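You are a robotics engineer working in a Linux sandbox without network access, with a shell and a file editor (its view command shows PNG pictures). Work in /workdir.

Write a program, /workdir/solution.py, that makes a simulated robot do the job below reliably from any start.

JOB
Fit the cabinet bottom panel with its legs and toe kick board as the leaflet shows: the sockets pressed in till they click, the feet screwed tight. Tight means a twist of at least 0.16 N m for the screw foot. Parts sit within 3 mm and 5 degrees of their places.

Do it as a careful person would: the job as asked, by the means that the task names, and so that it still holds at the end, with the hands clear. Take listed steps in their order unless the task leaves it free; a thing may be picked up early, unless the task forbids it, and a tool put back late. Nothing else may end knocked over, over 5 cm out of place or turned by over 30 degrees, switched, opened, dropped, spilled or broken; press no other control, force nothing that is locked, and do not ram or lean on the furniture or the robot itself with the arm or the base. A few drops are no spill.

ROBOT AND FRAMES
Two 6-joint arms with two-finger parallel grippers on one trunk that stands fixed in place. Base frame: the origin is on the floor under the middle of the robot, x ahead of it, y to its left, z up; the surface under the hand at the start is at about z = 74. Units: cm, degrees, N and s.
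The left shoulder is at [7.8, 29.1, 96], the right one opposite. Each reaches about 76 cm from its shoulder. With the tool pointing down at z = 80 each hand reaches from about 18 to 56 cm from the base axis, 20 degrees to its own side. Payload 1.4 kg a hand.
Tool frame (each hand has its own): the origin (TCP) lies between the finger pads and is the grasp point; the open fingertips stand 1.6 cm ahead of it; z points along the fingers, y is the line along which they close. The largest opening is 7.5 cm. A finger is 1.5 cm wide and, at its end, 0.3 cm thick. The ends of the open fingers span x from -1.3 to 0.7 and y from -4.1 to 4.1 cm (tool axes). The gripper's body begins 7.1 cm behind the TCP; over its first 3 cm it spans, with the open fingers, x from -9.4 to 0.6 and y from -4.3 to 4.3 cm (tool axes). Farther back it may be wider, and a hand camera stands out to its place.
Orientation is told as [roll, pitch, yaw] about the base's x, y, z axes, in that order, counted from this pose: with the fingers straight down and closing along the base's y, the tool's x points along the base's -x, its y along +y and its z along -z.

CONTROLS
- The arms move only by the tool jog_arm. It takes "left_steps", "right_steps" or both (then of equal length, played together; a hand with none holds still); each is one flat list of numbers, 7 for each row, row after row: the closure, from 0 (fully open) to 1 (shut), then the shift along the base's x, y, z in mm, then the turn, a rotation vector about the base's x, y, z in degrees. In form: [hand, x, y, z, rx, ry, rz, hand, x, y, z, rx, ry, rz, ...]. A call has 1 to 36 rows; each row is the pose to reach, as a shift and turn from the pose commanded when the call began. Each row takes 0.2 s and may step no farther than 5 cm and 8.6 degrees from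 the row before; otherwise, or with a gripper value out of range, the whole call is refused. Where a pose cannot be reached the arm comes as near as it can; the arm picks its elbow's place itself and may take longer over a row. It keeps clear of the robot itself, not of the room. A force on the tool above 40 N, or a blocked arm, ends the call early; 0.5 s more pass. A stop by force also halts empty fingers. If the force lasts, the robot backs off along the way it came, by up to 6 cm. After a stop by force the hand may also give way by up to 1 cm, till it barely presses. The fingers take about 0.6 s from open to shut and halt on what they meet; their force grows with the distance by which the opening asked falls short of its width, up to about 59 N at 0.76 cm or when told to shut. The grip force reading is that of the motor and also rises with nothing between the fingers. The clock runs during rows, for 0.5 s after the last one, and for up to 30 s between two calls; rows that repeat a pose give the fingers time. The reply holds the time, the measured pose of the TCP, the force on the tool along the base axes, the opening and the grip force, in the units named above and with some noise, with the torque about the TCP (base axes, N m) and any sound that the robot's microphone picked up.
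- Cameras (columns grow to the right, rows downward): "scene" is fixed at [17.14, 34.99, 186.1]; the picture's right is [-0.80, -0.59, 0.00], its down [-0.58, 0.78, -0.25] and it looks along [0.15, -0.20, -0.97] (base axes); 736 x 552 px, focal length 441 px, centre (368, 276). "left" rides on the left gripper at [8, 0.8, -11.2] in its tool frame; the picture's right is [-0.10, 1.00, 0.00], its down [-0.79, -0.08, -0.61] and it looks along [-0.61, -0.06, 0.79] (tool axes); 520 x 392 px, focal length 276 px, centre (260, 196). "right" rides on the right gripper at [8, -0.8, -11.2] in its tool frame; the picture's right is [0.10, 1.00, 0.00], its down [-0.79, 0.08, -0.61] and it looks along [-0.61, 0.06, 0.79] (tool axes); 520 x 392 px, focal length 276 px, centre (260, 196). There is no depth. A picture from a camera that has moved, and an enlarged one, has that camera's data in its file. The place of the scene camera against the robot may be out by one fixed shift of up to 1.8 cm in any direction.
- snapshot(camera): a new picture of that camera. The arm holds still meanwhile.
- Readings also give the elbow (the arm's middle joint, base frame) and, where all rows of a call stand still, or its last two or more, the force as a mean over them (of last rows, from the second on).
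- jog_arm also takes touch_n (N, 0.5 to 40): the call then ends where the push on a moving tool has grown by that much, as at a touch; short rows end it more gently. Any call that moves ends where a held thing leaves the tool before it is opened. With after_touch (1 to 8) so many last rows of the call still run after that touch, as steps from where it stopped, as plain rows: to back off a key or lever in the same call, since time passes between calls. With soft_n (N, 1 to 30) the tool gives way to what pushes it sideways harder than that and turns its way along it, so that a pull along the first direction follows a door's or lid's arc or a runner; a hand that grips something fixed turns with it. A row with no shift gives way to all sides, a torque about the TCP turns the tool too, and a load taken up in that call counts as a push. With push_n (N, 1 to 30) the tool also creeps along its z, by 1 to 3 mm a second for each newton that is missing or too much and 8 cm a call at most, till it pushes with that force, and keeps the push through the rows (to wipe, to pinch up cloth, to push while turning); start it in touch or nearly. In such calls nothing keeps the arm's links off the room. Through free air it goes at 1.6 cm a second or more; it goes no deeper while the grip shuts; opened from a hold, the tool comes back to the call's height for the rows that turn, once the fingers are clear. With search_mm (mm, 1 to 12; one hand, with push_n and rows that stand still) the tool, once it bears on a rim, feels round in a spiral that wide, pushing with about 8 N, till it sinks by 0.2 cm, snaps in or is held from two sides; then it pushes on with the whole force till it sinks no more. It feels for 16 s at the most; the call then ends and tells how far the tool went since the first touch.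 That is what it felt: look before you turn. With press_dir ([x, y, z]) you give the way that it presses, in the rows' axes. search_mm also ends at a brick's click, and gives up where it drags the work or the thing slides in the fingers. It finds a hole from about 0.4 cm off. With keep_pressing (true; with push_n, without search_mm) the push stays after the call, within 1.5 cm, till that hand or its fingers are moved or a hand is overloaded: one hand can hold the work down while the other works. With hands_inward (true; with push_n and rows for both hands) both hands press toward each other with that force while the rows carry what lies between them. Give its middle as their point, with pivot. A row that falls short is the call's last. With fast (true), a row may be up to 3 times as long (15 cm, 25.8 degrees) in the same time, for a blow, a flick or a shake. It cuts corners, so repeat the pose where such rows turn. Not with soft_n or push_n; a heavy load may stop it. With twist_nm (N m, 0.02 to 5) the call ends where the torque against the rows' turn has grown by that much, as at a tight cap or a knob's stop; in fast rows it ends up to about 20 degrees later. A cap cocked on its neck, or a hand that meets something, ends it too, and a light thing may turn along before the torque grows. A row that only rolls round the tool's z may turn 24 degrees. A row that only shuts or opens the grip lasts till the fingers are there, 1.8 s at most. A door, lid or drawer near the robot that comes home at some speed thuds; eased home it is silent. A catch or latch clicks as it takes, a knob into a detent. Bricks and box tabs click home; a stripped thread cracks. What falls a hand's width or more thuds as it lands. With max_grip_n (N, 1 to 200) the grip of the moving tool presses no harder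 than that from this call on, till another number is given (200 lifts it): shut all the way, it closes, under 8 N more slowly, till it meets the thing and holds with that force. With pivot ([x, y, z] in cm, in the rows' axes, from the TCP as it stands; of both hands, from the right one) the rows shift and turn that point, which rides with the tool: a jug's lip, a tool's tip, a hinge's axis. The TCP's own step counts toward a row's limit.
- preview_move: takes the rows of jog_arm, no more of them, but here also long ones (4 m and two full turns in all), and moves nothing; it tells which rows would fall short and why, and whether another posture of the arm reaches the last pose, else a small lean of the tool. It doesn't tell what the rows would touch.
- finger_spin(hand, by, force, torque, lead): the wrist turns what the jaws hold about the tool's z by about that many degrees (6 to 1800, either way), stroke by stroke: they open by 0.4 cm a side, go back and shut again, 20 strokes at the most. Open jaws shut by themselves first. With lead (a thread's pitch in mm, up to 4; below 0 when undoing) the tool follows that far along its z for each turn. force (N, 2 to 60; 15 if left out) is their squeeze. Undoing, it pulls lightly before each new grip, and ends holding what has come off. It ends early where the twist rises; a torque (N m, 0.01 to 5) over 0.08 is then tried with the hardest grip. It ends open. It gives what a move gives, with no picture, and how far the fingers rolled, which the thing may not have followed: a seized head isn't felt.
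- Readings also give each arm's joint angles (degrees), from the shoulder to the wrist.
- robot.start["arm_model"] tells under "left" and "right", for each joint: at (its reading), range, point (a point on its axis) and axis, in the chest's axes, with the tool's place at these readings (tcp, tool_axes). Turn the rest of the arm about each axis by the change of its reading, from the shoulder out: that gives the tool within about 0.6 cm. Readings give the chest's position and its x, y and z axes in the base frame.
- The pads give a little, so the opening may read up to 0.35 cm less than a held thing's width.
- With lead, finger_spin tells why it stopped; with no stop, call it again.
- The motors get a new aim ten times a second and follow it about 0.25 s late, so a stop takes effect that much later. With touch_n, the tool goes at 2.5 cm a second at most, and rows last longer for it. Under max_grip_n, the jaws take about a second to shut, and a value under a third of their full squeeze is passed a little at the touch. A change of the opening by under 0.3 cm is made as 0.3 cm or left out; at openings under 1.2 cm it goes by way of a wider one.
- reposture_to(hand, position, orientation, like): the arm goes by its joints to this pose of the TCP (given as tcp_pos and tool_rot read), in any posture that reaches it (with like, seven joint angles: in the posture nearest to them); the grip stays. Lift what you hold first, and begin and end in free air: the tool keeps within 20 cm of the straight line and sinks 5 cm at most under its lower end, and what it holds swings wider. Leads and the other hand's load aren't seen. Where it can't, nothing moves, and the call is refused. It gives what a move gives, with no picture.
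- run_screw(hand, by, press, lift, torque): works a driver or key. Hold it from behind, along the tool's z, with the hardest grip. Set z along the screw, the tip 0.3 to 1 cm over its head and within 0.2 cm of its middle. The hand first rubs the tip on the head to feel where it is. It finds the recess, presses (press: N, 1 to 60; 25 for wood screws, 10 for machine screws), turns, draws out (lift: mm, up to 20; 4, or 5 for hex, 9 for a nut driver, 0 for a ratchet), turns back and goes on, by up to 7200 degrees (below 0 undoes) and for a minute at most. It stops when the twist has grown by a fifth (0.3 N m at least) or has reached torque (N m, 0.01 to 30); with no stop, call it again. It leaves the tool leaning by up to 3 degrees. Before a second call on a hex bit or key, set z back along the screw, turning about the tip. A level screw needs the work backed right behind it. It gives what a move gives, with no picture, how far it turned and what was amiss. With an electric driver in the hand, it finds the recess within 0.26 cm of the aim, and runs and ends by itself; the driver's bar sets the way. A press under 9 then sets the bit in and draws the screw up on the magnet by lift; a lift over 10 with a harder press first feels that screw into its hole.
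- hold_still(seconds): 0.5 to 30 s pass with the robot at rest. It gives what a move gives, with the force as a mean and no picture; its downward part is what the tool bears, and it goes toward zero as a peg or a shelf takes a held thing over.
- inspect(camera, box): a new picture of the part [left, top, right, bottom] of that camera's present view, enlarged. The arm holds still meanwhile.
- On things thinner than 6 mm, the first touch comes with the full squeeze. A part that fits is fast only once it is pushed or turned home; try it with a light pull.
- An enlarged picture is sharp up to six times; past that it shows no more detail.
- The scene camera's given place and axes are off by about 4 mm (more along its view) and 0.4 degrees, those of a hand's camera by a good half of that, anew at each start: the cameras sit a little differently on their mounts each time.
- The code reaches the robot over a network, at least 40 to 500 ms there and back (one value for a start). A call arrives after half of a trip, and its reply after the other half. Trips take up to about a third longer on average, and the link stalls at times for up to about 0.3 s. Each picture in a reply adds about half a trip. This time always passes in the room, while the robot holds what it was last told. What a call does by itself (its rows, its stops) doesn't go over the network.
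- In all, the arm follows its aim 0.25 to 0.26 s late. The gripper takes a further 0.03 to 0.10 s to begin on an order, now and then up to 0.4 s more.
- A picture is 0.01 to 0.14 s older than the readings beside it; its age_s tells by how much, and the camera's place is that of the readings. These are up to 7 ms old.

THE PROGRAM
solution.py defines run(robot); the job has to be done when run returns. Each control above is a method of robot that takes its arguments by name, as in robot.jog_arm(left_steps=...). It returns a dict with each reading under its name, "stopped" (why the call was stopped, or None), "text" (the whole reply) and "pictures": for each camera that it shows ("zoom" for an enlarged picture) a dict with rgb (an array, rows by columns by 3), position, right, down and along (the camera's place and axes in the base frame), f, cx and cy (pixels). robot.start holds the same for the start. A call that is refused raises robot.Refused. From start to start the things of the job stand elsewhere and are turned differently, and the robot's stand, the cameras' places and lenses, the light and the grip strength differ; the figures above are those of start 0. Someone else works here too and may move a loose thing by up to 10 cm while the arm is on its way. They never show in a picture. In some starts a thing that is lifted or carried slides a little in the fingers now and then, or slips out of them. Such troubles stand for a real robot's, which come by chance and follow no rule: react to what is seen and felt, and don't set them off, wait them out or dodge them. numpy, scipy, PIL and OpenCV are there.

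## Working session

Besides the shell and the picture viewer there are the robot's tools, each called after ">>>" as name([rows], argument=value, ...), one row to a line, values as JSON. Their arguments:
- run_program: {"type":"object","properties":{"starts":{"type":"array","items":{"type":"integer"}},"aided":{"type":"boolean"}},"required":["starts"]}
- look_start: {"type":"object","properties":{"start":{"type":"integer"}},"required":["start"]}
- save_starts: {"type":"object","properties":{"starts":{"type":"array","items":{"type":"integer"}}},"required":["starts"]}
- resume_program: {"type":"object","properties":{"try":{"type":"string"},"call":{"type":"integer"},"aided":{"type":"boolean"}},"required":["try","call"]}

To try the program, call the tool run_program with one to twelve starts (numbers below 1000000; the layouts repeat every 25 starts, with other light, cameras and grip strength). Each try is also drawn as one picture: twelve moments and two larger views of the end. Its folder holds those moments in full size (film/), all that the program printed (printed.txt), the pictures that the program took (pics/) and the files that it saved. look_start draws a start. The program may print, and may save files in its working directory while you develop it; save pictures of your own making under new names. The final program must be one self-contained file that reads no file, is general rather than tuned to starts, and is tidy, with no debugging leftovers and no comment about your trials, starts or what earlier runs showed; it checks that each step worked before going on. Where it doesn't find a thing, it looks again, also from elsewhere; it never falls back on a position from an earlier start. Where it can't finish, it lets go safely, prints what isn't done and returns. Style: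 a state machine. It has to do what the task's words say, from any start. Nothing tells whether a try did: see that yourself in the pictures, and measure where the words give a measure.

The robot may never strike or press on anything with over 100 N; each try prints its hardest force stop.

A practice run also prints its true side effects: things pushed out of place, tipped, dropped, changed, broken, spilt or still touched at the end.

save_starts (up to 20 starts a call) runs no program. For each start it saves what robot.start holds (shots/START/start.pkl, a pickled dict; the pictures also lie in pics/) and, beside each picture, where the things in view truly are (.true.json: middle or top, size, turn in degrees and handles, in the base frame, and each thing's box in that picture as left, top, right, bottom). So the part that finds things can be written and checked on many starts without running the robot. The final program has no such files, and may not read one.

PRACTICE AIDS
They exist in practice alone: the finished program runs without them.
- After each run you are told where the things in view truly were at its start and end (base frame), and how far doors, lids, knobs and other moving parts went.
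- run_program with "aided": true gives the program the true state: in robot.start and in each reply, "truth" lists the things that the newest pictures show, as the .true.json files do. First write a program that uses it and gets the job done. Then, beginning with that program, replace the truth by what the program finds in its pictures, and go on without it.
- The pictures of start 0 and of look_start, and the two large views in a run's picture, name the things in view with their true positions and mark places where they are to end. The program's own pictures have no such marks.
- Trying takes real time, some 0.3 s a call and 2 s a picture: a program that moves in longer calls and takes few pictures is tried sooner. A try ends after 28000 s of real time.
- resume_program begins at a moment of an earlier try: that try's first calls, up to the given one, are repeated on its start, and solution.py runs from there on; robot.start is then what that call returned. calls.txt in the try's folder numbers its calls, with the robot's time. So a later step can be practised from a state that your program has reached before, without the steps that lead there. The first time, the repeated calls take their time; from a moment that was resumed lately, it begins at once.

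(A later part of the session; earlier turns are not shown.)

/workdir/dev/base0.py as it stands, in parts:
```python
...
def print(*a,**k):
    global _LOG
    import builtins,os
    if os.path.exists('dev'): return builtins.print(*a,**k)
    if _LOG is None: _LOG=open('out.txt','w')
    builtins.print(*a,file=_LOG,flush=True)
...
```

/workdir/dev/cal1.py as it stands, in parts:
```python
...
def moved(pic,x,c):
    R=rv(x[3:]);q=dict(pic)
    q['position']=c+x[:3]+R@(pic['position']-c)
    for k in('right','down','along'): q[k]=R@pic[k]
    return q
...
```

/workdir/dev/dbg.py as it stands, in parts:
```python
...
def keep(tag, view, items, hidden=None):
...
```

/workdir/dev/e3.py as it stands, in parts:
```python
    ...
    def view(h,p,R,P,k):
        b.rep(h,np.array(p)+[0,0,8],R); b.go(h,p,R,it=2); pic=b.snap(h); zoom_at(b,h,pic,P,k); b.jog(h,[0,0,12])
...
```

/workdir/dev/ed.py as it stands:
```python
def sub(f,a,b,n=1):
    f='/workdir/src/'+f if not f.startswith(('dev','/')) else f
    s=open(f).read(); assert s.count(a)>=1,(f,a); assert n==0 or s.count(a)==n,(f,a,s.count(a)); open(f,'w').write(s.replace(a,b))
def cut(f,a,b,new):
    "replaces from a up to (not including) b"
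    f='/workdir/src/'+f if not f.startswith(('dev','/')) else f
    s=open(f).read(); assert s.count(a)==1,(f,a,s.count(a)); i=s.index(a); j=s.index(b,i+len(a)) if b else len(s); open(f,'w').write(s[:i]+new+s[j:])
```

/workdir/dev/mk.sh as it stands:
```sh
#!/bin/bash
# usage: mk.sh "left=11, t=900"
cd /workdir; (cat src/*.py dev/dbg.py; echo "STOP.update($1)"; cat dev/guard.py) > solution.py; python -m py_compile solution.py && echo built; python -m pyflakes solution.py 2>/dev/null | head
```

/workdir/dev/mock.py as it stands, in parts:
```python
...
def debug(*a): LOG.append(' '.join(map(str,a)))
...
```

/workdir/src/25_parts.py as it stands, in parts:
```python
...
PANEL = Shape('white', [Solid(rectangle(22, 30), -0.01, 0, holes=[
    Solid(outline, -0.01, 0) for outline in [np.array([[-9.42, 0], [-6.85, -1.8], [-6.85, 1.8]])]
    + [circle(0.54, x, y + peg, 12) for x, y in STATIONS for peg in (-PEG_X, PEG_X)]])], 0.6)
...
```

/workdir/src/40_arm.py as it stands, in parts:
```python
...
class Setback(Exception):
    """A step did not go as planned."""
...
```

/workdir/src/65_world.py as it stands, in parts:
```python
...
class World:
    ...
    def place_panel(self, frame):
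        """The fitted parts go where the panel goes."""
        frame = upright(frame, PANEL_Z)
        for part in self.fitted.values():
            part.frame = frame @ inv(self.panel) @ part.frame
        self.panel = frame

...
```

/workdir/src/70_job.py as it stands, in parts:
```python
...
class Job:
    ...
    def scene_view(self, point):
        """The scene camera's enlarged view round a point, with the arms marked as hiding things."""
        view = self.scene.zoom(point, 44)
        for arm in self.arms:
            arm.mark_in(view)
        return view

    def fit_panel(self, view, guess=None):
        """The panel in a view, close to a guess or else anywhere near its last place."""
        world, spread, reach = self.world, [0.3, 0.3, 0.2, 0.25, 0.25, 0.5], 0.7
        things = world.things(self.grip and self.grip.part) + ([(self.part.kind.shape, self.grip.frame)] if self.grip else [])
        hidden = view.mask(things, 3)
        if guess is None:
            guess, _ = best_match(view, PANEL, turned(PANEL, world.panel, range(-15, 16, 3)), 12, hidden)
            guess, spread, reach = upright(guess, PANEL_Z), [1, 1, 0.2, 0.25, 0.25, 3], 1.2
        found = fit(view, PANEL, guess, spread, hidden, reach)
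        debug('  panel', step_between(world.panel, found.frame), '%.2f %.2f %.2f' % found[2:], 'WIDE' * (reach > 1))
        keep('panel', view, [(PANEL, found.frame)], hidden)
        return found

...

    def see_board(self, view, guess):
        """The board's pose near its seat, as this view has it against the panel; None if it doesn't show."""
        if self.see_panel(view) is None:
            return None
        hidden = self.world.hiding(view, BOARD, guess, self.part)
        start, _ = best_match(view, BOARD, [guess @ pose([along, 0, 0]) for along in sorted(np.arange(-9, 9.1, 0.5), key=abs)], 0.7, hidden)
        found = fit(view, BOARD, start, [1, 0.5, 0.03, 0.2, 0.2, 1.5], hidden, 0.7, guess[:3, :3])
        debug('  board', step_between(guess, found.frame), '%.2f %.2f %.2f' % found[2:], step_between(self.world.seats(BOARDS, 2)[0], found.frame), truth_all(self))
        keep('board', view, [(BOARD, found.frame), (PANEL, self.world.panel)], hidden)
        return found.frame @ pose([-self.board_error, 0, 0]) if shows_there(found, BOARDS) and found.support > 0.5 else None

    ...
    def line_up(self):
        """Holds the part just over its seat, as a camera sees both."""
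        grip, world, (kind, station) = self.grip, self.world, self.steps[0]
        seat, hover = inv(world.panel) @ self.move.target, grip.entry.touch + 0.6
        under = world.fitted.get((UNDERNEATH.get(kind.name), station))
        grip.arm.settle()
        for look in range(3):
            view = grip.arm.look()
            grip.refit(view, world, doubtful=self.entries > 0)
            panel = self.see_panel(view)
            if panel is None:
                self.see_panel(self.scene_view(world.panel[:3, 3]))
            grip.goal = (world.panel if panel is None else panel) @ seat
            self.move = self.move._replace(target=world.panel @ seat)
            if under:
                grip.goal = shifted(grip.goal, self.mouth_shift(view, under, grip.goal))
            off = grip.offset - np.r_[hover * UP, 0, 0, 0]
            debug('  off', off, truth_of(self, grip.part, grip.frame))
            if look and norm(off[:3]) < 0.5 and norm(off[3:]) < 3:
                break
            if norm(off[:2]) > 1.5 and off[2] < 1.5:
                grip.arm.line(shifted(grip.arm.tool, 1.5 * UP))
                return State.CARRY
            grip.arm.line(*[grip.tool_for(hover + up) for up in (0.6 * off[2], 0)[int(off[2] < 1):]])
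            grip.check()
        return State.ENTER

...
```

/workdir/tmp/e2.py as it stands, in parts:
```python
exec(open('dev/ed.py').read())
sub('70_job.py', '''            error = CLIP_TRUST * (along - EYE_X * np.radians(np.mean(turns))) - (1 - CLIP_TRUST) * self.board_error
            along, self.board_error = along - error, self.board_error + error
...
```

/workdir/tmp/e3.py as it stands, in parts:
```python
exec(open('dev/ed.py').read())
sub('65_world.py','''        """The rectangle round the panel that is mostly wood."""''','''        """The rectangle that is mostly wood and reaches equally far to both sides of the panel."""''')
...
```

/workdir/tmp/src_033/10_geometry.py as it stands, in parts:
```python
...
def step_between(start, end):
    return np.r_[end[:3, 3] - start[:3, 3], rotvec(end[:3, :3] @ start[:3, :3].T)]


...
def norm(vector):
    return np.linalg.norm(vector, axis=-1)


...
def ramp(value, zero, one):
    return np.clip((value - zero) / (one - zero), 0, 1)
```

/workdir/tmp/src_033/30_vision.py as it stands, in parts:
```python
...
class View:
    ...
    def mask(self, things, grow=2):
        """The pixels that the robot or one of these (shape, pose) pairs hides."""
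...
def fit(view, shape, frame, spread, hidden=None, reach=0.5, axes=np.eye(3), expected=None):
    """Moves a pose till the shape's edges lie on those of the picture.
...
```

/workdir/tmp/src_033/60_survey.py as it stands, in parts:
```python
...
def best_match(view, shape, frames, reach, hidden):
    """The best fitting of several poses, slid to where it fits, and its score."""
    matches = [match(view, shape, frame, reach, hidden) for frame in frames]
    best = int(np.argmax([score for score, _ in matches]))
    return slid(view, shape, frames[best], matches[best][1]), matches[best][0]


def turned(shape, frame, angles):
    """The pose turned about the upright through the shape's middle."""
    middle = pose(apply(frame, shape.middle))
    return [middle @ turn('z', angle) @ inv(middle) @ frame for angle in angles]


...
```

```bash
cd /workdir; cat dev/seg.sh; W=190 dev/seg.sh 040_start49 103 175 | head -90; grep -n "def place_panel" -A3 src/65_world.py; cat src/25_parts.py | sed -n 1,78p
```

```text
#!/bin/bash
# seg.sh RUN FROM TO [grep -v pattern]
awk -v a=$2 -v b=$3 '/^\[[0-9]+ [0-9]+\]/{n=substr($1,2)+0} n>=a && n<=b' /workdir/runs/$1/out.txt | grep -v "${4:-cand\|  W }" | sed 's/  */ /g; s/\[ /[/g; s/ \]/]/g; s/; the commanded pose.*//' | cut -c1-${W:-170}
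[104 204] == CHOOSE ('socket', 3)
[104 204] move socket [63.39 46.13 75.58] lean 0 False left (3.9, (-0.15, 0.9), 2.6, 2.0) tilt 30 cost 0.9 True [35.72 8.37 74.8]
[104 204] == APPROACH ('socket', 3)
[104 204] NUDGE 0 0 0
[106 207] seen [-0.15 0.32 0.32 0.21 -0.5 -0.87] 0.95 1.00 0.89 
[106 207] == GRASP ('socket', 3)
[108 211] grasp [0.25 0.06 0.29 0.34 -0.3 0.08] 3.81 [0.15 0.1 0.1 0.2 -0.42 0.28]
[109 212] lifted [-0.12 0.04 -0.36 -0.03 0.34 0.03] F -0.6
[110 212] inhand [-0.13 -0.14 0.08 -0.61 0.62 -0.11] tight 0.96 0.72 0.95 loose 0.97 
[110 212] == CARRY ('socket', 3)
[111 218] arrived [0.05 0.06 0.15 -0.14 -0.28 0.1] [35.31 9.36 133.81 1.69 85.45 -6.28]
[111 218] == LINE_UP ('socket', 3)
[112 218] inhand [0.06 0.08 -0.01 -0.03 0.15 -0.12] tight 0.97 0.65 0.95 loose 0.97 
[112 218] panel [-0.19 -0.04 0.03 -0.36 0.03 -0.08] 1.00 0.24 0.47 
[112 218] off [0.34 0.17 2.74 0.18 -0.15 0.06] 
[114 220] inhand [0.01 0.05 0.04 -0.12 0.15 -0.12] tight 0.96 0.71 0.77 loose 0.96 
[114 220] panel [-0.05 0.12 0.12 -0.42 0.08 0.04] 0.96 0.15 0.40 
[114 220] off [0.06 -0.06 0.07 -0.23 -0.14 -0.16] 
[114 220] == ENTER ('socket', 3)
[114 220] dips [-0.28 -0.39 -0.22 -0.28 -0.1 -0.21 -0.57 -0.77 -0.77 -0.57 -0.21 -0.1]
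[115 227] work -> [0.11 -0.01 0.89 0.31 -0.44 -0.2] F 1.8 3.81
[116 228] press 0.59 11 -> [-0.18 -0.01 0.4 0.07 0.93 -0.48] F 7.6 3.81
[116 228] ENTRY socket 0 0.40 IN False
[116 228] == PRESS_HOME ('socket', 3)
[116 228] firm 18 0 [0. 0. -1.] -1.0
[117 230] press 0.40 18 -> [-0.48 -0.03 0.08 -0.27 0.91 -0.66] F 13.7 3.81
[117 230] firm 23 0 [0. 0. -1.] -1.0
[118 232] SHORT ["left hand out of reach, approached as far as the arm can: row 4 (row 4: the arm would meet the robot's body; short by 0.8 cm and 2.0 degrees)"] [36.56 21.67 143.02 5.53 86.
[119 232] press 0.08 23 -> [0.05 -0.17 0.42 -0.2 -0.46 -0.6] F 1.2 3.81
[120 234] press 0.42 0 -> [0.05 -0.1 0.43 0.07 -0.42 -0.51] F 0.1 3.81
[122 238] == CHOOSE ('socket', 3)
[122 238] move socket [35.51 8.36 77.29] lean 0 False left (3.9, (-0.15, 0.9), 2.6, 2.0) tilt 15 cost 0.2 True [35.48 8.45 74.8]
[122 238] == APPROACH ('socket', 3)
[122 238] NUDGE 0 0 0
[124 241] seen [0.28 0.04 -0.26 0.5 -0.03 0.39] 0.98 1.00 0.94 
[124 241] == GRASP ('socket', 3)
[126 245] grasp [0.04 -0.05 -0. -0.19 -0.17 -0.1] 3.81 [-0.19 0.09 0.03 0.34 0.27 -0.22]
[126 245] == PRESS_HOME ('socket', 3)
[126 245] firm 18 0 [0. 0. -1.] -4.5
[127 247] press 0.37 18 -> [-0.14 0.05 0.13 0.22 0.77 -0.42] F 14.3 3.81
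[127 247] firm 23 0 [0. 0. -1.] -4.2
[128 248] reply jog_arm {'heard': 'snap'}
[128 248] press 0.13 23 -> [-0.5 0.07 -0.41 0.13 0.8 -0.62] F 18.1 3.81
[129 250] press -0.41 0 -> [0.08 -0.08 0. -0.12 -0.97 -0.36] F 0.4 3.81
[131 253] == VERIFY ('socket', 3)
[132 253] panel [0.3 -0.17 0.16 -0.2 -0.21 0.1] 0.99 0.57 0.68 
[132 253] verify 0.93 1.00 [35.8 8.28 76.65] 
[132 253] == CHOOSE ('leg', 0)
[132 253] move leg [26.09 10.22 77.78] lean 0 False left (3.0, (-0.5, 0.1), 4.4, 0) tilt 8 cost 0.5 True [47.6 29.28 76.8]
[132 253] == READ_TENON ('leg', 0)
[135 264] tenon [-0.21 0.05 0.19 -0.18 0.13 -9.62] -18.440755653335817 0.93 1.00 0.88 
[135 264] == CHOOSE ('leg', 0)
[135 264] move leg [25.88 10.26 77.78] lean 0 False left (3.0, (-0.5, 0.1), 4.4, 0) tilt 7 cost 0.5 True [47.6 29.28 76.8]
[135 264] == APPROACH ('leg', 0)
[135 264] NUDGE 4 -5 6
[137 270] seen [-0. -0.11 0.04 -0.42 0.29 0.] 0.96 1.00 0.93 
[137 270] == GRASP ('leg', 0)
[139 273] grasp [-0.03 0.08 -0.03 -0.17 -0.15 0.08] 2.83 [-0.12 0.14 -0.08 0.14 0.03 0.14]
[140 275] lifted [0. 0.1 -0.06 0.33 0.15 -0.08] F -0.8
[141 275] inhand [0.04 0.16 0.13 0.05 0.04 -0.] tight 0.97 0.34 0.94 loose 0.97 
[141 275] == CARRY ('leg', 0)
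[142 278] arrived [-0.1 -0.05 -0. -0. -0.11 -0.18] [7.32 37.83 80.38 54.15 83.31 -59.76]
[142 278] == LINE_UP ('leg', 0)
[143 278] inhand [0.05 -0.04 0. -0.1 0.02 -0.] tight 0.93 0.13 0.93 loose 1.00 
[143 278] panel [0.11 0.08 0.01 -0.02 -0. 0.11] 0.00 0.38 0.00 
[144 278] panel [-3.96 5.03 -0.04 -0.16 -0.07 -6.04] 0.59 0.86 0.66 WIDE
[144 278] panel [-3.92 5.06 0.05 -0.06 -0.25 -5.81] 0.34 0.32 0.66 
[144 278] panel [-4.23 -5.9 -0.34 -0.16 -0.18 -4.79] 0.15 0.55 0.42 WIDE
[145 278] panel [0.57 -0.05 0.04 0.03 0.01 -0.47] 0.02 0.61 0.32 
[146 278] panel [-3.96 5.03 -0.03 -0.17 -0.07 -6.03] 0.59 0.86 0.70 WIDE
[146 278] panel [-3.96 5.03 -0.02 -0.21 -0.08 -6.04] 0.59 0.86 0.70 
[146 278] panel [-3.96 5.03 -0.03 -0.17 -0.07 -6.04] 0.59 0.86 0.70 WIDE
[146 278] mouth [0. 0. 0.] [0. 0. 0. 0. 0. 0.] 0.00 0.81 0.00
[146 278] off [-0.05 -0.09 2.6 -0.11 -0.09 -0.18] 
[148 284] inhand [-0. -0.03 -0. 0.09 -0.04 0.] tight 1.00 0.01 0.92 loose 1.00 
[148 284] panel [0.04 -0.04 0.04 -0.03 0. 0.03] 0.00 0.37 0.00 
[149 284] panel [-3.96 5.03 -0.04 -0.16 -0.07 -6.03] 0.59 0.86 0.71 WIDE
[149 284] panel [-3.97 5.22 0.19 0.15 -0.31 -5.6] 0.30 0.30 0.63 
[149 284] panel [-4.1 -5.78 -0.1 -0. -0.1 -5.5] 0.10 0.46 0.38 WIDE
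[150 284] panel [0.58 -0.02 0.04 0.02 0.02 -0.44] 0.02 0.60 0.32 
[151 284] panel [-3.96 5.03 -0.03 -0.17 -0.07 -6.03] 0.59 0.86 0.71 WIDE
[151 284] panel [-3.96 5.03 -0.02 -0.2 -0.08 -6.04] 0.59 0.86 0.71 
[151 284] panel [-3.96 5.03 -0.03 -0.17 -0.07 -6.03] 0.59 0.86 0.71 WIDE
[151 284] mouth [0. 0. 0.] [0. 0. 0. 0. 0. 0.] 0.00 0.74 0.00
[151 284] off [0.01 -0.06 0.1 -0.03 -0.35 -0.05] 
[151 284] == ENTER ('leg', 0)
[151 284] dips [-0.2 -0.35 -0.4 -0.28]
[152 294] work -> [-0.75 -0.12 0.85 -0.72 2.24 -0.21] F -0.0 2.83
[153 296] press 0.60 5 -> [-2.19 0.01 -0.94 -0.03 3.25 -0.02] F -0.4 2.83
[153 296] ENTRY leg 0 -0.94 OUT False
56:    def place_panel(self, frame):
57-        """The fitted parts go where the panel goes."""
58-        frame = upright(frame, PANEL_Z)
59-        for part in self.fitted.values():


FRONT_X, REAR_X, LEG_Y, PEG_X, EYE_X, PIN_Y = -4.8, 7.0, 10.5, 1.8, 3.5, 2.1
STATIONS = [(x, y) for x in (REAR_X, FRONT_X) for y in (LEG_Y, -LEG_Y)]

PANEL = Shape('white', [Solid(rectangle(22, 30), -0.01, 0, holes=[
    Solid(outline, -0.01, 0) for outline in [np.array([[-9.42, 0], [-6.85, -1.8], [-6.85, 1.8]])]
    + [circle(0.54, x, y + peg, 12) for x, y in STATIONS for peg in (-PEG_X, PEG_X)]])], 0.6)
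SOCKET = Shape('black', [Solid(rectangle(5.6, 4.4, corner=0.8), 1.0, 1.8),
                         Solid(circle(1.95), 1.8, 3.6, holes=[Solid(rectangle(1.9, 1.9), 1.9, 3.6)])]
               + [Solid(circle(0.5, x, sides=16), 0.1, 1.0) for x in (-PEG_X, PEG_X)])
LEG = Shape('black', [Solid(rectangle(1.5, 1.5), 0, 0.15, rectangle(1.78, 1.78)), Solid(rectangle(1.78, 1.78), 0.15, 1.6),
                      Solid(circle(1.5), 1.6, 7.6, holes=[Solid(circle(0.92, sides=24), 5.0, 7.6)])])
CLIP = Shape('orange', [Solid(circle(2.0), 0, 1.6, holes=[Solid(circle(1.55), 0, 1.6)]),
                        Solid(circle(0.9, EYE_X, sides=24), 0, 1.6, holes=[Solid(circle(0.45, EYE_X, sides=16), 0, 1.6)]),
                        Solid(rectangle(0.8, 0.8, 2.3), 0, 1.6)])
FOOT = Shape('grey', [Solid(circle(0.87, sides=16), 0, 1.85), Solid(circle(2.3), 1.85, 3.17),
                      Solid(circle(2.3), 3.17, 3.3, circle(2.16))])
BOARD = Shape('brown', [Solid(rectangle(30, 1.2), 0, 9.6)], 0.35)


def fingertips(width):
    """The ends of both fingers in the tool frame."""
    return Shape('black', [Solid(rectangle(3.7, 0.95, -1.25, side * (width / 2 + 0.475)), -2.0, 1.5,
                                 rectangle(1.1, 0.3, 0.05, side * (width / 2 + 0.15))) for side in (1, -1)])


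def gripper_body(width):
    """The roots of the fingers and the rails in the tool frame."""
    roots = [Solid(rectangle(10, 2.5, -4.4, side * (width / 2 + 1.25)), -5.1, -2.0,
                   rectangle(3.8, 1.0, -1.3, side * (width / 2 + 0.5))) for side in (1, -1)]
    return Shape('black', roots + [Solid(rectangle(10, width + 5, -4.4), -6.8, -5.1),
                                   Solid(rectangle(10, 8.8, -4.4), -11, -6.3)], 5)


SOCKET_HOLDER = Shape('pink', [Solid(rectangle(15, 16.5), 0, 1.8, holes=[
    Solid(circle(0.55, x, y + peg, 12), 0.8, 1.8) for x in (-4, 4) for y in (-4.25, 4.25) for peg in (-PEG_X, PEG_X)])], 0.6)
LEG_HOLDER = Shape('pink', [Solid(rectangle(29, 15), 0, 1.8, holes=[
    Solid(outline, 0.2, 1.8) for y in (-4, 4) for outline in (
        circle(0.95, -11.7, y, 16), circle(0.95, -3.9, y, 16), rectangle(1.9, 1.9, 3.6, y), rectangle(1.9, 1.9, 10.6, y))])], 0.6)
LUMP = Shape('wood', [Solid(circle(7.5, sides=12), 0, 2.4)], 5)
BRACKETS = Shape('black', [Solid(rectangle(1.5, 2.2, x, 1.7), 4.3, 5.4) for x in (-LEG_Y, LEG_Y)])
PINS = Shape('white', [Solid(circle(0.4, x, PIN_Y, 12), 2.8, 4.3) for x in (-LEG_Y, LEG_Y)])
SLAB = Shape('white', [Solid(rectangle(22.2, 30, -0.1), -1.8, 0)], 5)
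LEAFLET = Shape('white', [Solid(rectangle(0.3, 42), 0, 29.7)], 1)
STAND = Shape('black', [Solid(rectangle(24.4, 86, 4), 80, 89.5), Solid(circle(4, -2, sides=8), 89.5, 190)]
              + [Solid(circle(5.5, 6, y, 8), 89.5, 100) for y in (-30, 30)], 20)
UNSEEN = Shape('white', [Solid(rectangle(200, 200, 70), -2, 9), Solid(rectangle(100, 200, 71), 0, 26)], 50)

# A way to hold a part: the width between the pads, the point of the pads that lies on its axis, how high that is
# at the least, how low the fingertips may reach, what it costs, the headings that fit (None: any), where along
# the part's x, and how much wider the fingers open for it.
Hold = namedtuple('Hold', 'width pad height floor cost headings along play', defaults=(None, 0, 1.8))
DEEP_PAD, MID_PAD, TIP_PAD, VERY_TIPS, PAST_TIPS = (-1.0, -1.0), (-0.5, 0.1), (-0.15, 0.9), (0, 1.35), (0, 1.95)
# A kind of thing: how many there are, the turn after which it looks the same, the leans at which it can rest,
# what shows of it in a holder and how deep it sinks there, how high over its seat it arrives, its weight,
# its holds, those that are only for tight spots, how far to each side of its seat it is worked, and the force
# that snaps it home.
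Kind = namedtuple('Kind', 'name shape count period leans sunk depth rise weight holds spare_holds sweep snap',
                  defaults=([('x', 0)], None, 0, 0, 0, [], [], 0, 0))
SOCKETS = Kind('socket', SOCKET, 4, 180, [('x', 0), ('x', 30), ('x', 98), ('y', 115), ('x', 180)],
               Shape('black', SOCKET.solids[:2]), 1.0, 2.2, 0.35,
               [Hold(3.9, TIP_PAD, 2.6, 2.0, 0), Hold(4.4, TIP_PAD, 1.4, -9, 1.5, (0, 180))],
               [Hold(3.9, TIP_PAD, 3.0, 2.0, 1), Hold(3.9, VERY_TIPS, 3.1, 2.0, 5)], snap=23)
LEGS = Kind('leg', LEG, 4, 0, [('x', 0), ('x', 90), ('x', 180)], Shape('black', LEG.solids[2:]), 1.6, 2.8, 0.45,
            [Hold(3.0, MID_PAD, 4.4, 0, 0), Hold(3.0, MID_PAD, 6.0, 0, 0.4),
             Hold(3.0, TIP_PAD, 4.2, 0, 0.6), Hold(3.0, TIP_PAD, 6.2, 0, 0.9)],
            [Hold(3.0, TIP_PAD, 2.5, 0, 2), Hold(3.0, TIP_PAD, 6.9, 0, 2), Hold(3.0, PAST_TIPS, 4.5, 0, 2)])
CLIPS = Kind('clip', CLIP, 2, 360, [('x', 0), ('x', 90)], None, 0, 7.2, 0.1, [Hold(4.0, TIP_PAD, 0.8, 0.2, 0)],
             [Hold(1.8, TIP_PAD, 0.8, 0.2, 4, along=EYE_X)])
FEET = Kind('foot', FOOT, 4, 0, [('x', 0), ('x', 52), ('x', 90), ('x', 180)], Shape('grey', FOOT.solids[1:]), 1.6, 2.8, 0.3,
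            [Hold(4.7, MID_PAD, 2.55, -9, 0), Hold(4.7, TIP_PAD, 2.55, 1.8, 0.2)],
            [Hold(4.7, TIP_PAD, 2.9, -9, 1), Hold(4.7, VERY_TIPS, 2.9, -9, 5)])
BOARDS = Kind('board', BOARD, 1, 180, rise=3.0, weight=2.6, sweep=4.0,
              holds=[Hold(1.2, DEEP_PAD, 8.4, 0, abs(along) / 2, (0, 180), along) for along in (0, -2.5, 2.5)],
              spare_holds=[Hold(1.2, DEEP_PAD, 8.4, 0, 4, (0, 180), along) for along in (-6, 6)])
HOLDERS = [Kind('leg holder', LEG_HOLDER, 1, 180), Kind('socket holder', SOCKET_HOLDER, 1, 180)]
ASSEMBLY = Shape('black', [Solid(circle(2.4, x, y, 12), 0, 10.4) for x, y in STATIONS], 5)
```

```bash
cd /workdir; python - <<'E'
import re,glob,numpy as np
rows=[]
for f in sorted(glob.glob('runs/033_start*/out.txt'))+sorted(glob.glob('runs/03[4-9]_start*/out.txt')):
    st=''
    for l in open(f):
        if '== ' in l: st=l.split('== ')[1].split()[0]
        m=re.search(r'panel \[.*\] ([\d.-]+) ([\d.-]+) ([\d.-]+)',l)
        if m and 'TRUE' not in l: rows.append((f.split('/')[1],st,*map(float,m.groups()),l[:12]))
print(len(rows))
for r in rows:
    if r[2]<0.6 and not r[0].endswith(('45','49')): print(r)
E
```

```text
1238
('033_start154', 'SURVEY', 0.0, 0.0, 0.0, '[57 111]   p')
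('033_start154', 'TRUE_BOARD', 0.58, 0.24, 0.62, '[698 1402]  ')
('033_start154', 'TRUE_BOARD', 0.5, 0.23, 0.62, '[712 1427]  ')
('033_start154', 'VERIFY_BOARD', 0.55, 0.27, 0.73, '[721 1442]  ')
('033_start162', 'SURVEY', 0.0, 0.0, 0.0, '[282 531]   ')
('033_start164', 'SURVEY', 0.0, 0.0, 0.0, '[686 1423]  ')
('033_start164', 'SURVEY', 0.0, 0.0, 0.0, '[688 1454]  ')
('033_start164', 'SURVEY', 0.0, 0.0, 0.0, '[692 1460]  ')
('033_start164', 'SURVEY', 0.0, 0.0, 0.0, '[714 1521]  ')
('033_start164', 'SURVEY', 0.0, 0.0, 0.0, '[718 1532]  ')
('033_start164', 'SURVEY', 0.0, 0.0, 0.0, '[739 1592]  ')
('033_start164', 'SURVEY', 0.0, 0.0, 0.0, '[748 1617]  ')
('033_start164', 'SURVEY', 0.0, 0.0, 0.0, '[754 1638]  ')
('033_start164', 'SURVEY', 0.0, 0.0, 0.0, '[761 1663]  ')
('033_start164', 'SURVEY', 0.0, 0.0, 0.0, '[763 1669]  ')
('033_start164', 'SURVEY', 0.0, 0.0, 0.0, '[765 1674]  ')
('033_start164', 'SURVEY', 0.0, 0.0, 0.0, '[829 1876]  ')
('033_start164', 'SURVEY', 0.0, 0.0, 0.0, '[838 1900]  ')
('033_start164', 'SURVEY', 0.0, 0.0, 0.0, '[847 1925]  ')
('033_start164', 'SURVEY', 0.0, 0.0, 0.0, '[850 1941]  ')
('033_start164', 'SURVEY', 0.0, 0.0, 0.0, '[852 1948]  ')
('033_start164', 'SURVEY', 0.0, 0.0, 0.0, '[854 1954]  ')
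('033_start164', 'SURVEY', 0.0, 0.0, 0.0, '[883 2051]  ')
('033_start164', 'SURVEY', 0.0, 0.0, 0.0, '[892 2076]  ')
('033_start164', 'SURVEY', 0.0, 0.0, 0.0, '[898 2093]  ')
('033_start164', 'SURVEY', 0.0, 0.0, 0.0, '[905 2117]  ')
('033_start164', 'SURVEY', 0.0, 0.0, 0.0, '[907 2123]  ')
('033_start164', 'SURVEY', 0.0, 0.0, 0.0, '[909 2129]  ')
('033_start164', 'SURVEY', 0.0, 0.0, 0.0, '[939 2236]  ')
('033_start164', 'SURVEY', 0.0, 0.0, 0.0, '[941 2242]  ')
('033_start164', 'SURVEY', 0.0, 0.0, 0.0, '[944 2251]  ')
('033_start164', 'SURVEY', 0.0, 0.0, 0.0, '[947 2258]  ')
('033_start164', 'SURVEY', 0.0, 0.0, 0.0, '[961 2323]  ')
('033_start164', 'SURVEY', 0.0, 0.0, 0.0, '[963 2328]  ')
('033_start164', 'SURVEY', 0.0, 0.0, 0.0, '[967 2340]  ')
('033_start164', 'SURVEY', 0.0, 0.0, 0.0, '[990 2415]  ')
('033_start164', 'SURVEY', 0.0, 0.0, 0.0, '[992 2427]  ')
('033_start164', 'SURVEY', 0.0, 0.0, 0.0, '[1051 2602] ')
('033_start164', 'SURVEY', 0.0, 0.0, 0.0, '[1053 2635] ')
('033_start164', 'SURVEY', 0.0, 0.0, 0.0, '[1056 2647] ')
('033_start164', 'SURVEY', 0.0, 0.0, 0.0, '[1060 2656] ')
('033_start164', 'SURVEY', 0.0, 0.0, 0.0, '[1091 2738] ')
('033_start164', 'SURVEY', 0.0, 0.0, 0.0, '[1093 2746] ')
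('033_start164', 'SURVEY', 0.0, 0.0, 0.0, '[1095 2752] ')
('033_start164', 'SURVEY', 0.0, 0.0, 0.0, '[1098 2784] ')
('033_start164', 'SURVEY', 0.0, 0.0, 0.0, '[1122 2846] ')
('033_start164', 'SURVEY', 0.0, 0.0, 0.0, '[1124 2849] ')
('033_start164', 'SURVEY', 0.0, 0.0, 0.0, '[1128 2858] ')
('033_start164', 'SURVEY', 0.0, 0.0, 0.0, '[1151 2928] ')
('033_start164', 'SURVEY', 0.0, 0.0, 0.0, '[1153 2939] ')
('033_start164', 'SURVEY', 0.0, 0.0, 0.0, '[1184 3034] ')
('033_start164', 'SURVEY', 0.0, 0.0, 0.0, '[1186 3042] ')
('033_start164', 'SURVEY', 0.0, 0.0, 0.0, '[1188 3049] ')
('033_start164', 'SURVEY', 0.0, 0.0, 0.0, '[1191 3085] ')
('033_start164', 'SURVEY', 0.0, 0.0, 0.0, '[1205 3121] ')
('033_start164', 'SURVEY', 0.0, 0.0, 0.0, '[1207 3150] ')
('033_start164', 'SURVEY', 0.0, 0.0, 0.0, '[1209 3156] ')
('033_start164', 'SURVEY', 0.0, 0.0, 0.0, '[1213 3176] ')
('033_start164', 'SURVEY', 0.0, 0.0, 0.0, '[1236 3241] ')
('033_start164', 'SURVEY', 0.0, 0.0, 0.0, '[1238 3270] ')
('033_start164', 'SURVEY', 0.0, 0.0, 0.0, '[1242 3277] ')
('033_start164', 'SURVEY', 0.0, 0.0, 0.0, '[1264 3332] ')
('033_start164', 'SURVEY', 0.0, 0.0, 0.0, '[1268 3343] ')
('033_start164', 'SURVEY', 0.0, 0.0, 0.0, '[1293 3415] ')
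('033_start164', 'SURVEY', 0.0, 0.0, 0.0, '[1295 3421] ')
('033_start164', 'SURVEY', 0.0, 0.0, 0.0, '[1298 3432] ')
('033_start164', 'SURVEY', 0.0, 0.0, 0.0, '[1300 3437] ')
('033_start164', 'SURVEY', 0.0, 0.0, 0.0, '[1302 3444] ')
('033_start164', 'SURVEY', 0.0, 0.0, 0.0, '[1305 3453] ')
('033_start164', 'SURVEY', 0.0, 0.0, 0.0, '[1324 3501] ')
('033_start164', 'SURVEY', 0.0, 0.0, 0.0, '[1330 3512] ')
('033_start164', 'SURVEY', 0.0, 0.0, 0.0, '[1352 3575] ')
('033_start164', 'SURVEY', 0.0, 0.0, 0.0, '[1356 3588] ')
('033_start164', 'SURVEY', 0.0, 0.0, 0.0, '[1392 3701] ')
('033_start164', 'SURVEY', 0.0, 0.0, 0.0, '[1400 3731] ')
('033_start164', 'SURVEY', 0.0, 0.0, 0.0, '[1407 3777] ')
('033_start164', 'SURVEY', 0.0, 0.0, 0.0, '[1409 3786] ')
('033_start164', 'SURVEY', 0.0, 0.0, 0.0, '[1440 3879] ')
('033_start164', 'SURVEY', 0.0, 0.0, 0.0, '[1442 3887] ')
('033_start164', 'SURVEY', 0.0, 0.0, 0.0, '[1444 3893] ')
('033_start164', 'SURVEY', 0.0, 0.0, 0.0, '[1447 3924] ')
('033_start164', 'SURVEY', 0.0, 0.0, 0.0, '[1473 3995] ')
('033_start164', 'SURVEY', 0.0, 0.0, 0.0, '[1476 4004] ')
('033_start164', 'SURVEY', 0.0, 0.0, 0.0, '[1478 4037] ')
('033_start46', 'SURVEY', 0.0, 0.0, 0.0, '[95 170]   p')
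('033_start46', 'LINE_UP', 0.33, 0.35, 0.44, '[103 185]   ')
('033_start46', 'LINE_UP', 0.26, 0.2, 0.38, '[105 188]   ')
('033_start47', 'SURVEY', 0.0, 0.0, 0.0, '[215 430]   ')
```

```bash
cd /workdir; W=150 dev/seg.sh 033_start46 84 118 | cut -c1-150; ls runs/033_start46/k010*
```

```text
[84 155] panel [-0.08 -0.01 -0.05 0.04 0. -0.36] 1.00 0.16 0.50
[84 155] verify 0.92 1.00 [46.8 3.68 76.65] 
[84 155] == CHOOSE ('socket', 2)
[84 155] move socket [46.09 57.22 75.69] lean 0 False left (3.9, (-0.15, 0.9), 2.6, 2.0) tilt 15 cost 0.2 True [35.01 24.69 74.8]
[84 155] == APPROACH ('socket', 2)
[86 159] seen [-0.06 -0.17 0.12 0.05 -0.06 0.26] 0.98 1.00 0.86 
[86 159] == GRASP ('socket', 2)
[88 162] grasp [0.03 -0.07 0.11 0. 0.1 -0.06] 0.0 [0.1 0.03 0.13 0.16 -0.07 0.07]
[88 162] SETBACK the fingers missed the socket
[88 162] == RECOVER ('socket', 2)
[91 166] == SURVEY ('socket', 2)
[93 168] panel [-1.5 1.46 0.06 0.02 0.02 -5.72] 0.67 0.03 -0.08
[95 170] panel [0. 0. 0. 0. 0. 0.] 0.00 0.00 0.00
[95 170] missing {}
[95 170] == CHOOSE ('socket', 2)
[95 170] move socket [57.18 39.68 75.54] lean 0 False left (3.9, (-0.15, 0.9), 2.6, 2.0) tilt 15 cost 0.3 True [34.58 26.58 74.8]
[95 170] == APPROACH ('socket', 2)
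[97 177] seen [-0.04 -0.32 0.12 0.17 -0.05 -0.] 0.98 1.00 0.88 
[97 177] == GRASP ('socket', 2)
[99 180] grasp [0.12 0.12 0.22 -0.01 -0.08 -0.01] 3.79 [0.11 0.18 0.02 0.05 -0.28 0.09]
[100 181] lifted [-0.06 0.05 -0.18 -0.12 0.3 0.09] F -0.7
[101 181] inhand [-0. -0.06 0.03 0. 0.04 0.29] tight 0.99 0.74 0.95 loose 0.99 
[101 181] == CARRY ('socket', 2)
[102 185] arrived [-0.07 -0.04 -0.05 -0.17 0.09 0.09] [4.92 7.36 133.26 22.28 92.02 13.02]
[102 185] == LINE_UP ('socket', 2)
[103 185] inhand [0.03 0.01 0.04 -0.25 -0.4 -0.] tight 0.98 0.59 0.90 loose 0.98 
[103 185] panel [3.08 -1.28 -0.84 0.3 0.18 5.67] 0.33 0.35 0.44
[103 185] off [-0.04 -0.04 2.69 -0.42 -0.3 0.08] 
[105 188] inhand [-0.05 -0.02 -0. 0.08 0.63 -0.13] tight 0.92 0.74 0.77 loose 0.92 
[105 188] panel [1.6 -4.32 0.02 -0.02 -0.03 5.24] 0.26 0.20 0.38
[105 188] off [-0.03 -0.01 0.02 -0.29 0.64 -0.01] 
[105 188] == ENTER ('socket', 2)
[105 188] dips [-0.21 -0.1 -0.28 -0.29 -0.39 -0.28 -0.1 -0.21 -0.57 -0.77 -0.77 -0.56]
[106 195] work -> [0.1 -0.26 0.94 -0.36 -0.13 -0.07] F 2.0 3.79
[107 197] press 0.64 11 -> [0.1 -0.25 0.84 -0.02 -0.17 -0.27] F 12.8 3.79
[107 197] ENTRY socket 0 0.84 OUT 
[108 199] press 2.20 0 -> [-0.08 -0.2 2.08 -0.15 0.45 -0.19] F 0.0 3.79
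[108 199] == LINE_UP ('socket', 2)
[109 199] inhand [-0.01 -0.03 -0.03 -0.04 -0.03 -0.27] tight 0.97 0.74 0.80 loose 0.97 
[109 199] panel [1.53 -3.9 0. -0.01 -0.37 5.34] 0.66 0.22 0.66
[109 199] off [-0.62 4.06 0.58 -0.2 0.78 -5.8] 
[110 201] == CARRY ('socket', 2)
[111 203] arrived [-0.04 -0.04 0.03 -0.16 -0.09 -0.23] [13.68 9.49 130.51 23.48 95.79 26.76]
[111 203] == LINE_UP ('socket', 2)
[112 203] inhand [0.06 0.05 0.06 0.16 -1.05 0.38] tight 0.90 0.59 0.86 loose 0.88 
[112 203] panel [-0. 2.43 -0.01 0.15 -0.25 0.05] 0.77 0.40 0.75
[112 203] off [0.05 -2.43 2.77 -0.14 -1.25 0.1] 
[114 206] inhand [-0.05 -0.01 -0.03 -0.05 1.02 0.05] tight 0.94 0.73 0.79 loose 0.94 
[114 206] panel [0.06 0.11 0. 0.34 -0.17 0.34] 0.91 0.27 0.77
[114 206] off [0.07 -0.07 -0.03 -0.2 0.97 -0.07] 
[114 206] == ENTER ('socket', 2)
[114 206] dips [-0.2 -0.11 -0.29 -0.39 -0.39 -0.28 -0.1 -0.21 -0.57 -0.77 -0.77 -0.56]
[115 214] work -> [0.03 -0.12 0.77 -0.42 -0.15 0.07] F 0.1 3.79
[116 215] press 0.47 11 -> [0.05 -0.04 0.39 -0. -0.15 0.2] F 9.6 3.79
[116 215] ENTRY socket 1 0.39 IN 
[116 215] == PRESS_HOME ('socket', 2)
[117 217] press 0.39 18 -> [-0.06 0.05 0.19 0.05 0.12 0.27] F 15.4 3.79
[118 218] reply jog_arm {'heard': 'snap'}
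[118 218] press 0.19 23 -> [-0.09 0.1 -0.22 -0. 0.1 0.28] F 17.0 3.79
runs/033_start46/k0101_hand.jpg
runs/033_start46/k0103_hand.jpg
runs/033_start46/k0103_panel.jpg
runs/033_start46/k0105_hand.jpg
runs/033_start46/k0105_panel.jpg
runs/033_start46/k0109_hand.jpg
runs/033_start46/k0109_panel.jpg
```

```bash
cd /workdir; python - <<'E'
exec(open('dev/ed.py').read())
cut('70_job.py','    def fit_panel(self, view, guess=None):','    def see_board(self','''    def fit_panel(self, view, loosely=False):
        """The panel in a view, close to where it is taken to lie."""
        things = self.world.things(self.grip and self.grip.part) + ([(self.part.kind.shape, self.grip.frame)] if self.grip else [])
        spread, reach = ([1, 1, 0.2, 0.25, 0.25, 3], 1.2) if loosely else ([0.3, 0.3, 0.2, 0.25, 0.25, 0.5], 0.7)
        found = fit(view, PANEL, self.world.panel, spread, view.mask(things, 3), reach)
        debug('  panel', step_between(self.world.panel, found.frame), '%.2f %.2f %.2f' % found[2:], 'WIDE' * loosely)
        keep('panel', view, [(PANEL, found.frame)], view.mask(things, 3))
        return found

    def relocate_panel(self, view):
        """Takes the panel to lie where this view and the scene camera's show it best."""
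        world, last = self.world, self.world.panel
        views, places, merits = [view, self.scene_view(last[:3, 3])], [last], []
        for each in views:
            world.place_panel(best_match(each, PANEL, turned(PANEL, last, range(-24, 25, 3)), 12, each.hidden)[0])
            places.append(self.fit_panel(each, loosely=True).frame)
        for place in places:
            world.place_panel(place)
            merits.append(sum(found.support * ramp(found.cover, 0, 0.15) for found in map(self.fit_panel, views)) + 0.25 * (place is last))
        world.place_panel(places[np.argmax(merits)])
        debug('  RELOCATED', step_between(last, world.panel), np.array(merits))

    def see_panel(self, view):
        """The panel's pose as this view has it, or None; the world follows if it has moved."""
        found = self.fit_panel(view)
        if found.support < 0.6 and found.cover > 0.07:
            self.relocate_panel(view)
            found = self.fit_panel(view)
        if found.support < 0.35:
            return None
        if found.cover > 0.07:
            self.world.place_panel(found.frame)
        return found.frame

''')
sub('70_job.py','''            if panel is None:
                self.see_panel(self.scene_view(world.panel[:3, 3]))
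''','''            if panel is None and self.see_panel(self.scene_view(world.panel[:3, 3])) is None:
                raise Setback('the panel is not to be seen')
''')
E
sed -n 1,76p src/10_geometry.py; cat src/60_survey.py | sed -n 1,60p
```

```text
# ---------------------------------------------------------------- geometry

def rot(vector):
    """Rotation matrices from rotation vectors."""
    vector = np.asarray(vector, float)
    return Rotation.from_rotvec(vector.reshape(-1, 3), degrees=True).as_matrix().reshape(vector.shape + (3,))


def rot_about(axis, angle):
    return rot(np.asarray(angle, float)[..., None] * np.eye(3)['xyz'.index(axis)])


def rotvec(matrix):
    return Rotation.from_matrix(matrix).as_rotvec(degrees=True)


def pose(place=(0, 0, 0), axes=np.eye(3)):
    place, axes = np.asarray(place, float), np.asarray(axes, float)
    out = np.zeros(np.broadcast_shapes(place.shape[:-1], axes.shape[:-2]) + (4, 4))
    out[..., :3, :3], out[..., :3, 3], out[..., 3, 3] = axes, place, 1
    return out


def turn(axis, angle):
    return pose(axes=rot_about(axis, angle))


def inv(frame):
    return np.linalg.inv(frame)


def apply(frame, points):
    """Points of a frame (or of each of several frames) in the outer frame."""
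    points = np.asarray(points, float)
    if frame.ndim == 2:
        return points @ frame[:3, :3].T + frame[:3, 3]
    return points @ frame[..., :3, :3].swapaxes(-1, -2) + frame[..., None, :3, 3]


def shifted(frame, shift):
    return pose(shift) @ frame


def nudged(frame, step):
    """A pose shifted by step[:3] and turned about its own origin by step[3:]."""
    return pose(frame[:3, 3] + step[:3], rot(step[3:]) @ frame[:3, :3])


def step_between(start, end):
    return np.r_[end[:3, 3] - start[:3, 3], rotvec(end[:3, :3] @ start[:3, :3].T)]


def unit(vector):
    return vector / (np.linalg.norm(vector, axis=-1, keepdims=True) + 1e-12)


def norm(vector):
    return np.linalg.norm(vector, axis=-1)


def yaw_of(frame):
    return np.degrees(np.arctan2(frame[1, 0], frame[0, 0]))


def lean_of(frame):
    return np.degrees(np.arccos(np.clip(frame[2, 2], -1, 1)))


def wrapped(angle, period=360):
    return (angle + period / 2) % period - period / 2


def ramp(value, zero, one):
    return np.clip((value - zero) / (one - zero), 0, 1)


# ---------------------------------------------------------------- finding things

ON_TABLE, LYING = [1, 1, 0.15, 0.5, 0.5, 8], [1, 1, 0.2, 4, 4, 8]


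def upright(frame, height):
    return pose([*frame[:2, 3], height], rot_about('z', yaw_of(frame)))


def best_match(view, shape, frames, reach, hidden):
    """The best fitting of several poses, slid to where it fits, and its score."""
    matches = [match(view, shape, frame, reach, hidden) for frame in frames]
    best = int(np.argmax([score for score, _ in matches]))
    return slid(view, shape, frames[best], matches[best][1]), matches[best][0]


def turned(shape, frame, angles):
    """The pose turned about the upright through the shape's middle."""
    middle = pose(apply(frame, shape.middle))
    return [middle @ turn('z', angle) @ inv(middle) @ frame for angle in angles]


def white_in(view, panel):
    """The colour of the panel's face."""
    points = np.array(list(itertools.product(np.arange(-7, 7), np.arange(-10, 10), [0])))
    points = apply(panel, points)
    pixels = view.project(points[view.shows(points, 2)])
    pixels = pixels[sample(view.hidden, pixels) == 0]
    return np.array([np.percentile(sample(view.rgb[..., c], pixels), 60) for c in range(3)])


class SceneCamera:
    """The fixed camera; the panel tells its height and what is white."""

    def __init__(self, robot):
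        self.robot, self.correction, self.white, self.wide = robot, np.eye(4), None, None

    def look(self):
        self.wide = View(self.robot.snapshot(camera='scene')['pictures']['scene'], self.white, self.correction)
        return self.wide

    def zoom(self, point, span):
        """An enlarged picture about span (cm) high round a point."""
        box = self.wide.box(point, span)
        return View(self.robot.inspect(camera='scene', box=box)['pictures']['zoom'], self.white, self.correction)

    def find_panel(self):
        """The panel's pose, or None."""
        view = self.look()
        grid = np.stack(np.meshgrid(np.arange(10, 85, 0.5), np.arange(-60, 60, 0.5), [PANEL_Z], indexing='ij'), -1)[:, :, 0]
        blue = sample(view.rgb[..., 2], view.project(grid))
        contrast = cv2.blur(blue, (60, 44)) - cv2.blur(blue, (72, 56))
        panel = pose(grid[np.unravel_index(contrast.argmax(), contrast.shape)])
        self.white = white_in(view, panel)
        view = self.zoom(panel[:3, 3], 48)
        panel, _ = best_match(view, PANEL, turned(PANEL, panel, range(-20, 21, 4)), 3, view.hidden)
        found = max((fit(view, PANEL, frame, [2, 2, 1.5, 0.4, 0.4, 5], reach=1.0) for frame in turned(PANEL, panel, (0, 180))),
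                    key=lambda result: result.support)
```

```bash
cd /workdir; python - <<'E'
exec(open('dev/ed.py').read())
sub('70_job.py','if norm(off[:2]) > 1.5 and off[2] < 1.5:','if norm(off[:2]) > max(off[2], 1.5):')
E
sh dev/mk.sh "t=420, left=9, nudge=[(0,0,0),(4,-5,6),(0,0,0),(-3,6,-8)], resume='/workdir/runs/033_start49/s0103_J.pkl'"
```

```text
built
```

>>> resume_program(try="033_start49", call=103)

```text
start 49: the program ran to its end; ended at 318 s after 61 calls; force stops 0; side effects: none; picture: runs/041_start49/film.png
truly, at the start (base frame, cm): plinth leg middle [61.3, -4.4, 77.8], turned -10.0 degrees; plinth leg middle [25.4, 11.5, 77.8], turned 71.0 degrees; plinth leg middle [57.2, 19.1, 77.8], turned -4.0 degrees; plinth leg middle [62.5, -10.7, 77.8], turned -140.0 degrees; kick clip middle [33.2, 62.6, 74.8], turned -113.0 degrees; kick clip middle [26.0, 41.1, 74.8], turned 38.0 degrees; toe kick board middle [37.2, -19.9, 79.4], turned 1.0 degrees; leg socket middle [33.9, 47.4, 75.8], turned 178.0 degrees; screw foot middle [60.7, 9.9, 75.6], turned -124.0 degrees; leg socket middle [55.8, 29.0, 75.8], turned 76.0 degrees; screw foot middle [24.5, -11.5, 75.7], turned 130.0 degrees; leg socket middle [42.6, 63.1, 75.8], turned -72.0 degrees; screw foot middle [46.7, -30.2, 75.6], turned -160.0 degrees; leg socket middle [62.3, 47.4, 75.8], turned -37.0 degrees; screw foot middle [36.1, -10.2, 75.8], turned -90.0 degrees; board holder middle [37.2, -20.9, 75.2], turned -179.0 degrees
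truly, at the end (base frame, cm): plinth leg middle [61.3, -4.4, 77.8], turned -10.0 degrees; plinth leg middle [46.8, 9.5, 80.6], turned -90.0 degrees; plinth leg middle [62.5, -10.7, 77.8], turned -140.0 degrees; kick clip middle [33.2, 62.6, 74.8], turned -113.0 degrees; toe kick board middle [37.2, -19.9, 79.4], turned 1.0 degrees; leg socket middle [35.2, 30.6, 76.6], turned -90.0 degrees; screw foot middle [60.7, 9.9, 75.6], turned -124.0 degrees; leg socket middle [47.0, 30.5, 76.6], turned 90.0 degrees; screw foot middle [24.5, -11.5, 75.7], turned 130.0 degrees; leg socket middle [46.8, 9.5, 76.6], turned -90.0 degrees; screw foot middle [46.7, -30.2, 75.6], turned -160.0 degrees; leg socket middle [35.0, 9.6, 76.6], turned -90.0 degrees; screw foot middle [36.1, -10.2, 75.8], turned -90.0 degrees; cabinet bottom panel middle [39.8, 20.0, 74.9], turned -90.0 degrees; leg holder middle [40.0, -6.2, 74.9], turned -90.0 degrees; leaflet middle [75.9, 13.3, 87.3], turned -90.0 degrees
stopped early
```

```bash
cd /workdir; W=130 dev/seg.sh 041_start49 120 200 | grep "RELOC\|NUDGE\|ENTRY\|verify\|SETBACK\| off "
```

```text
[122 237] verify 0.94 1.00 [35.47 8.36 76.65] 
[125 247] NUDGE 4 -5 6
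[134 261] RELOCATED [-3.74 4.98 0. 0. 0. -6.08] [0.25 0.16 1.82]
[134 261] off [2.47 -4.52 2.62 0.02 0.44 5.85] 
[137 268] off [0.09 0.11 2.5 0.76 -0.21 -0.15] 
[139 270] off [0.21 0.03 -0.03 0.11 -0.31 -0.08] 
[141 278] ENTRY leg 0 -0.04 IN False
[145 283] verify 0.86 0.50 [47.66 29.38 80.6] 
[148 289] NUDGE 0 0 0
[156 303] off [0.28 0.47 2.22 0.37 0.17 0.49] 
[158 305] off [0.17 -0.12 0.14 -0.07 -0.49 0.31] 
[160 313] ENTRY leg 0 -0.01 IN False
[164 318] verify 0.85 0.58 [47.65 8.21 80.6] 
```

```bash
cd /workdir; sh dev/mk.sh "t=2600"; timeout 500 python dev/mock.py runs/022_start1/s0049_J.pkl 3 0.03 2>&1 | tail -3
```

```text
built
All parts are fitted.
{'CHOOSE': 26, 'APPROACH': 16, 'GRASP': 16, 'CARRY': 16, 'LINE_UP': 14, 'ENTER': 14, 'PRESS_HOME': 14, 'VERIFY': 14, 'READ_TENON': 4, 'SCREW': 4, 'MEASURE_BOARD': 1, 'SET_DOWN': 1, 'COMB': 1, 'HANG': 1, 'TRUE_BOARD': 1, 'VERIFY_BOARD': 1, 'FINISH': 1, 'DONE': 1} 0
```

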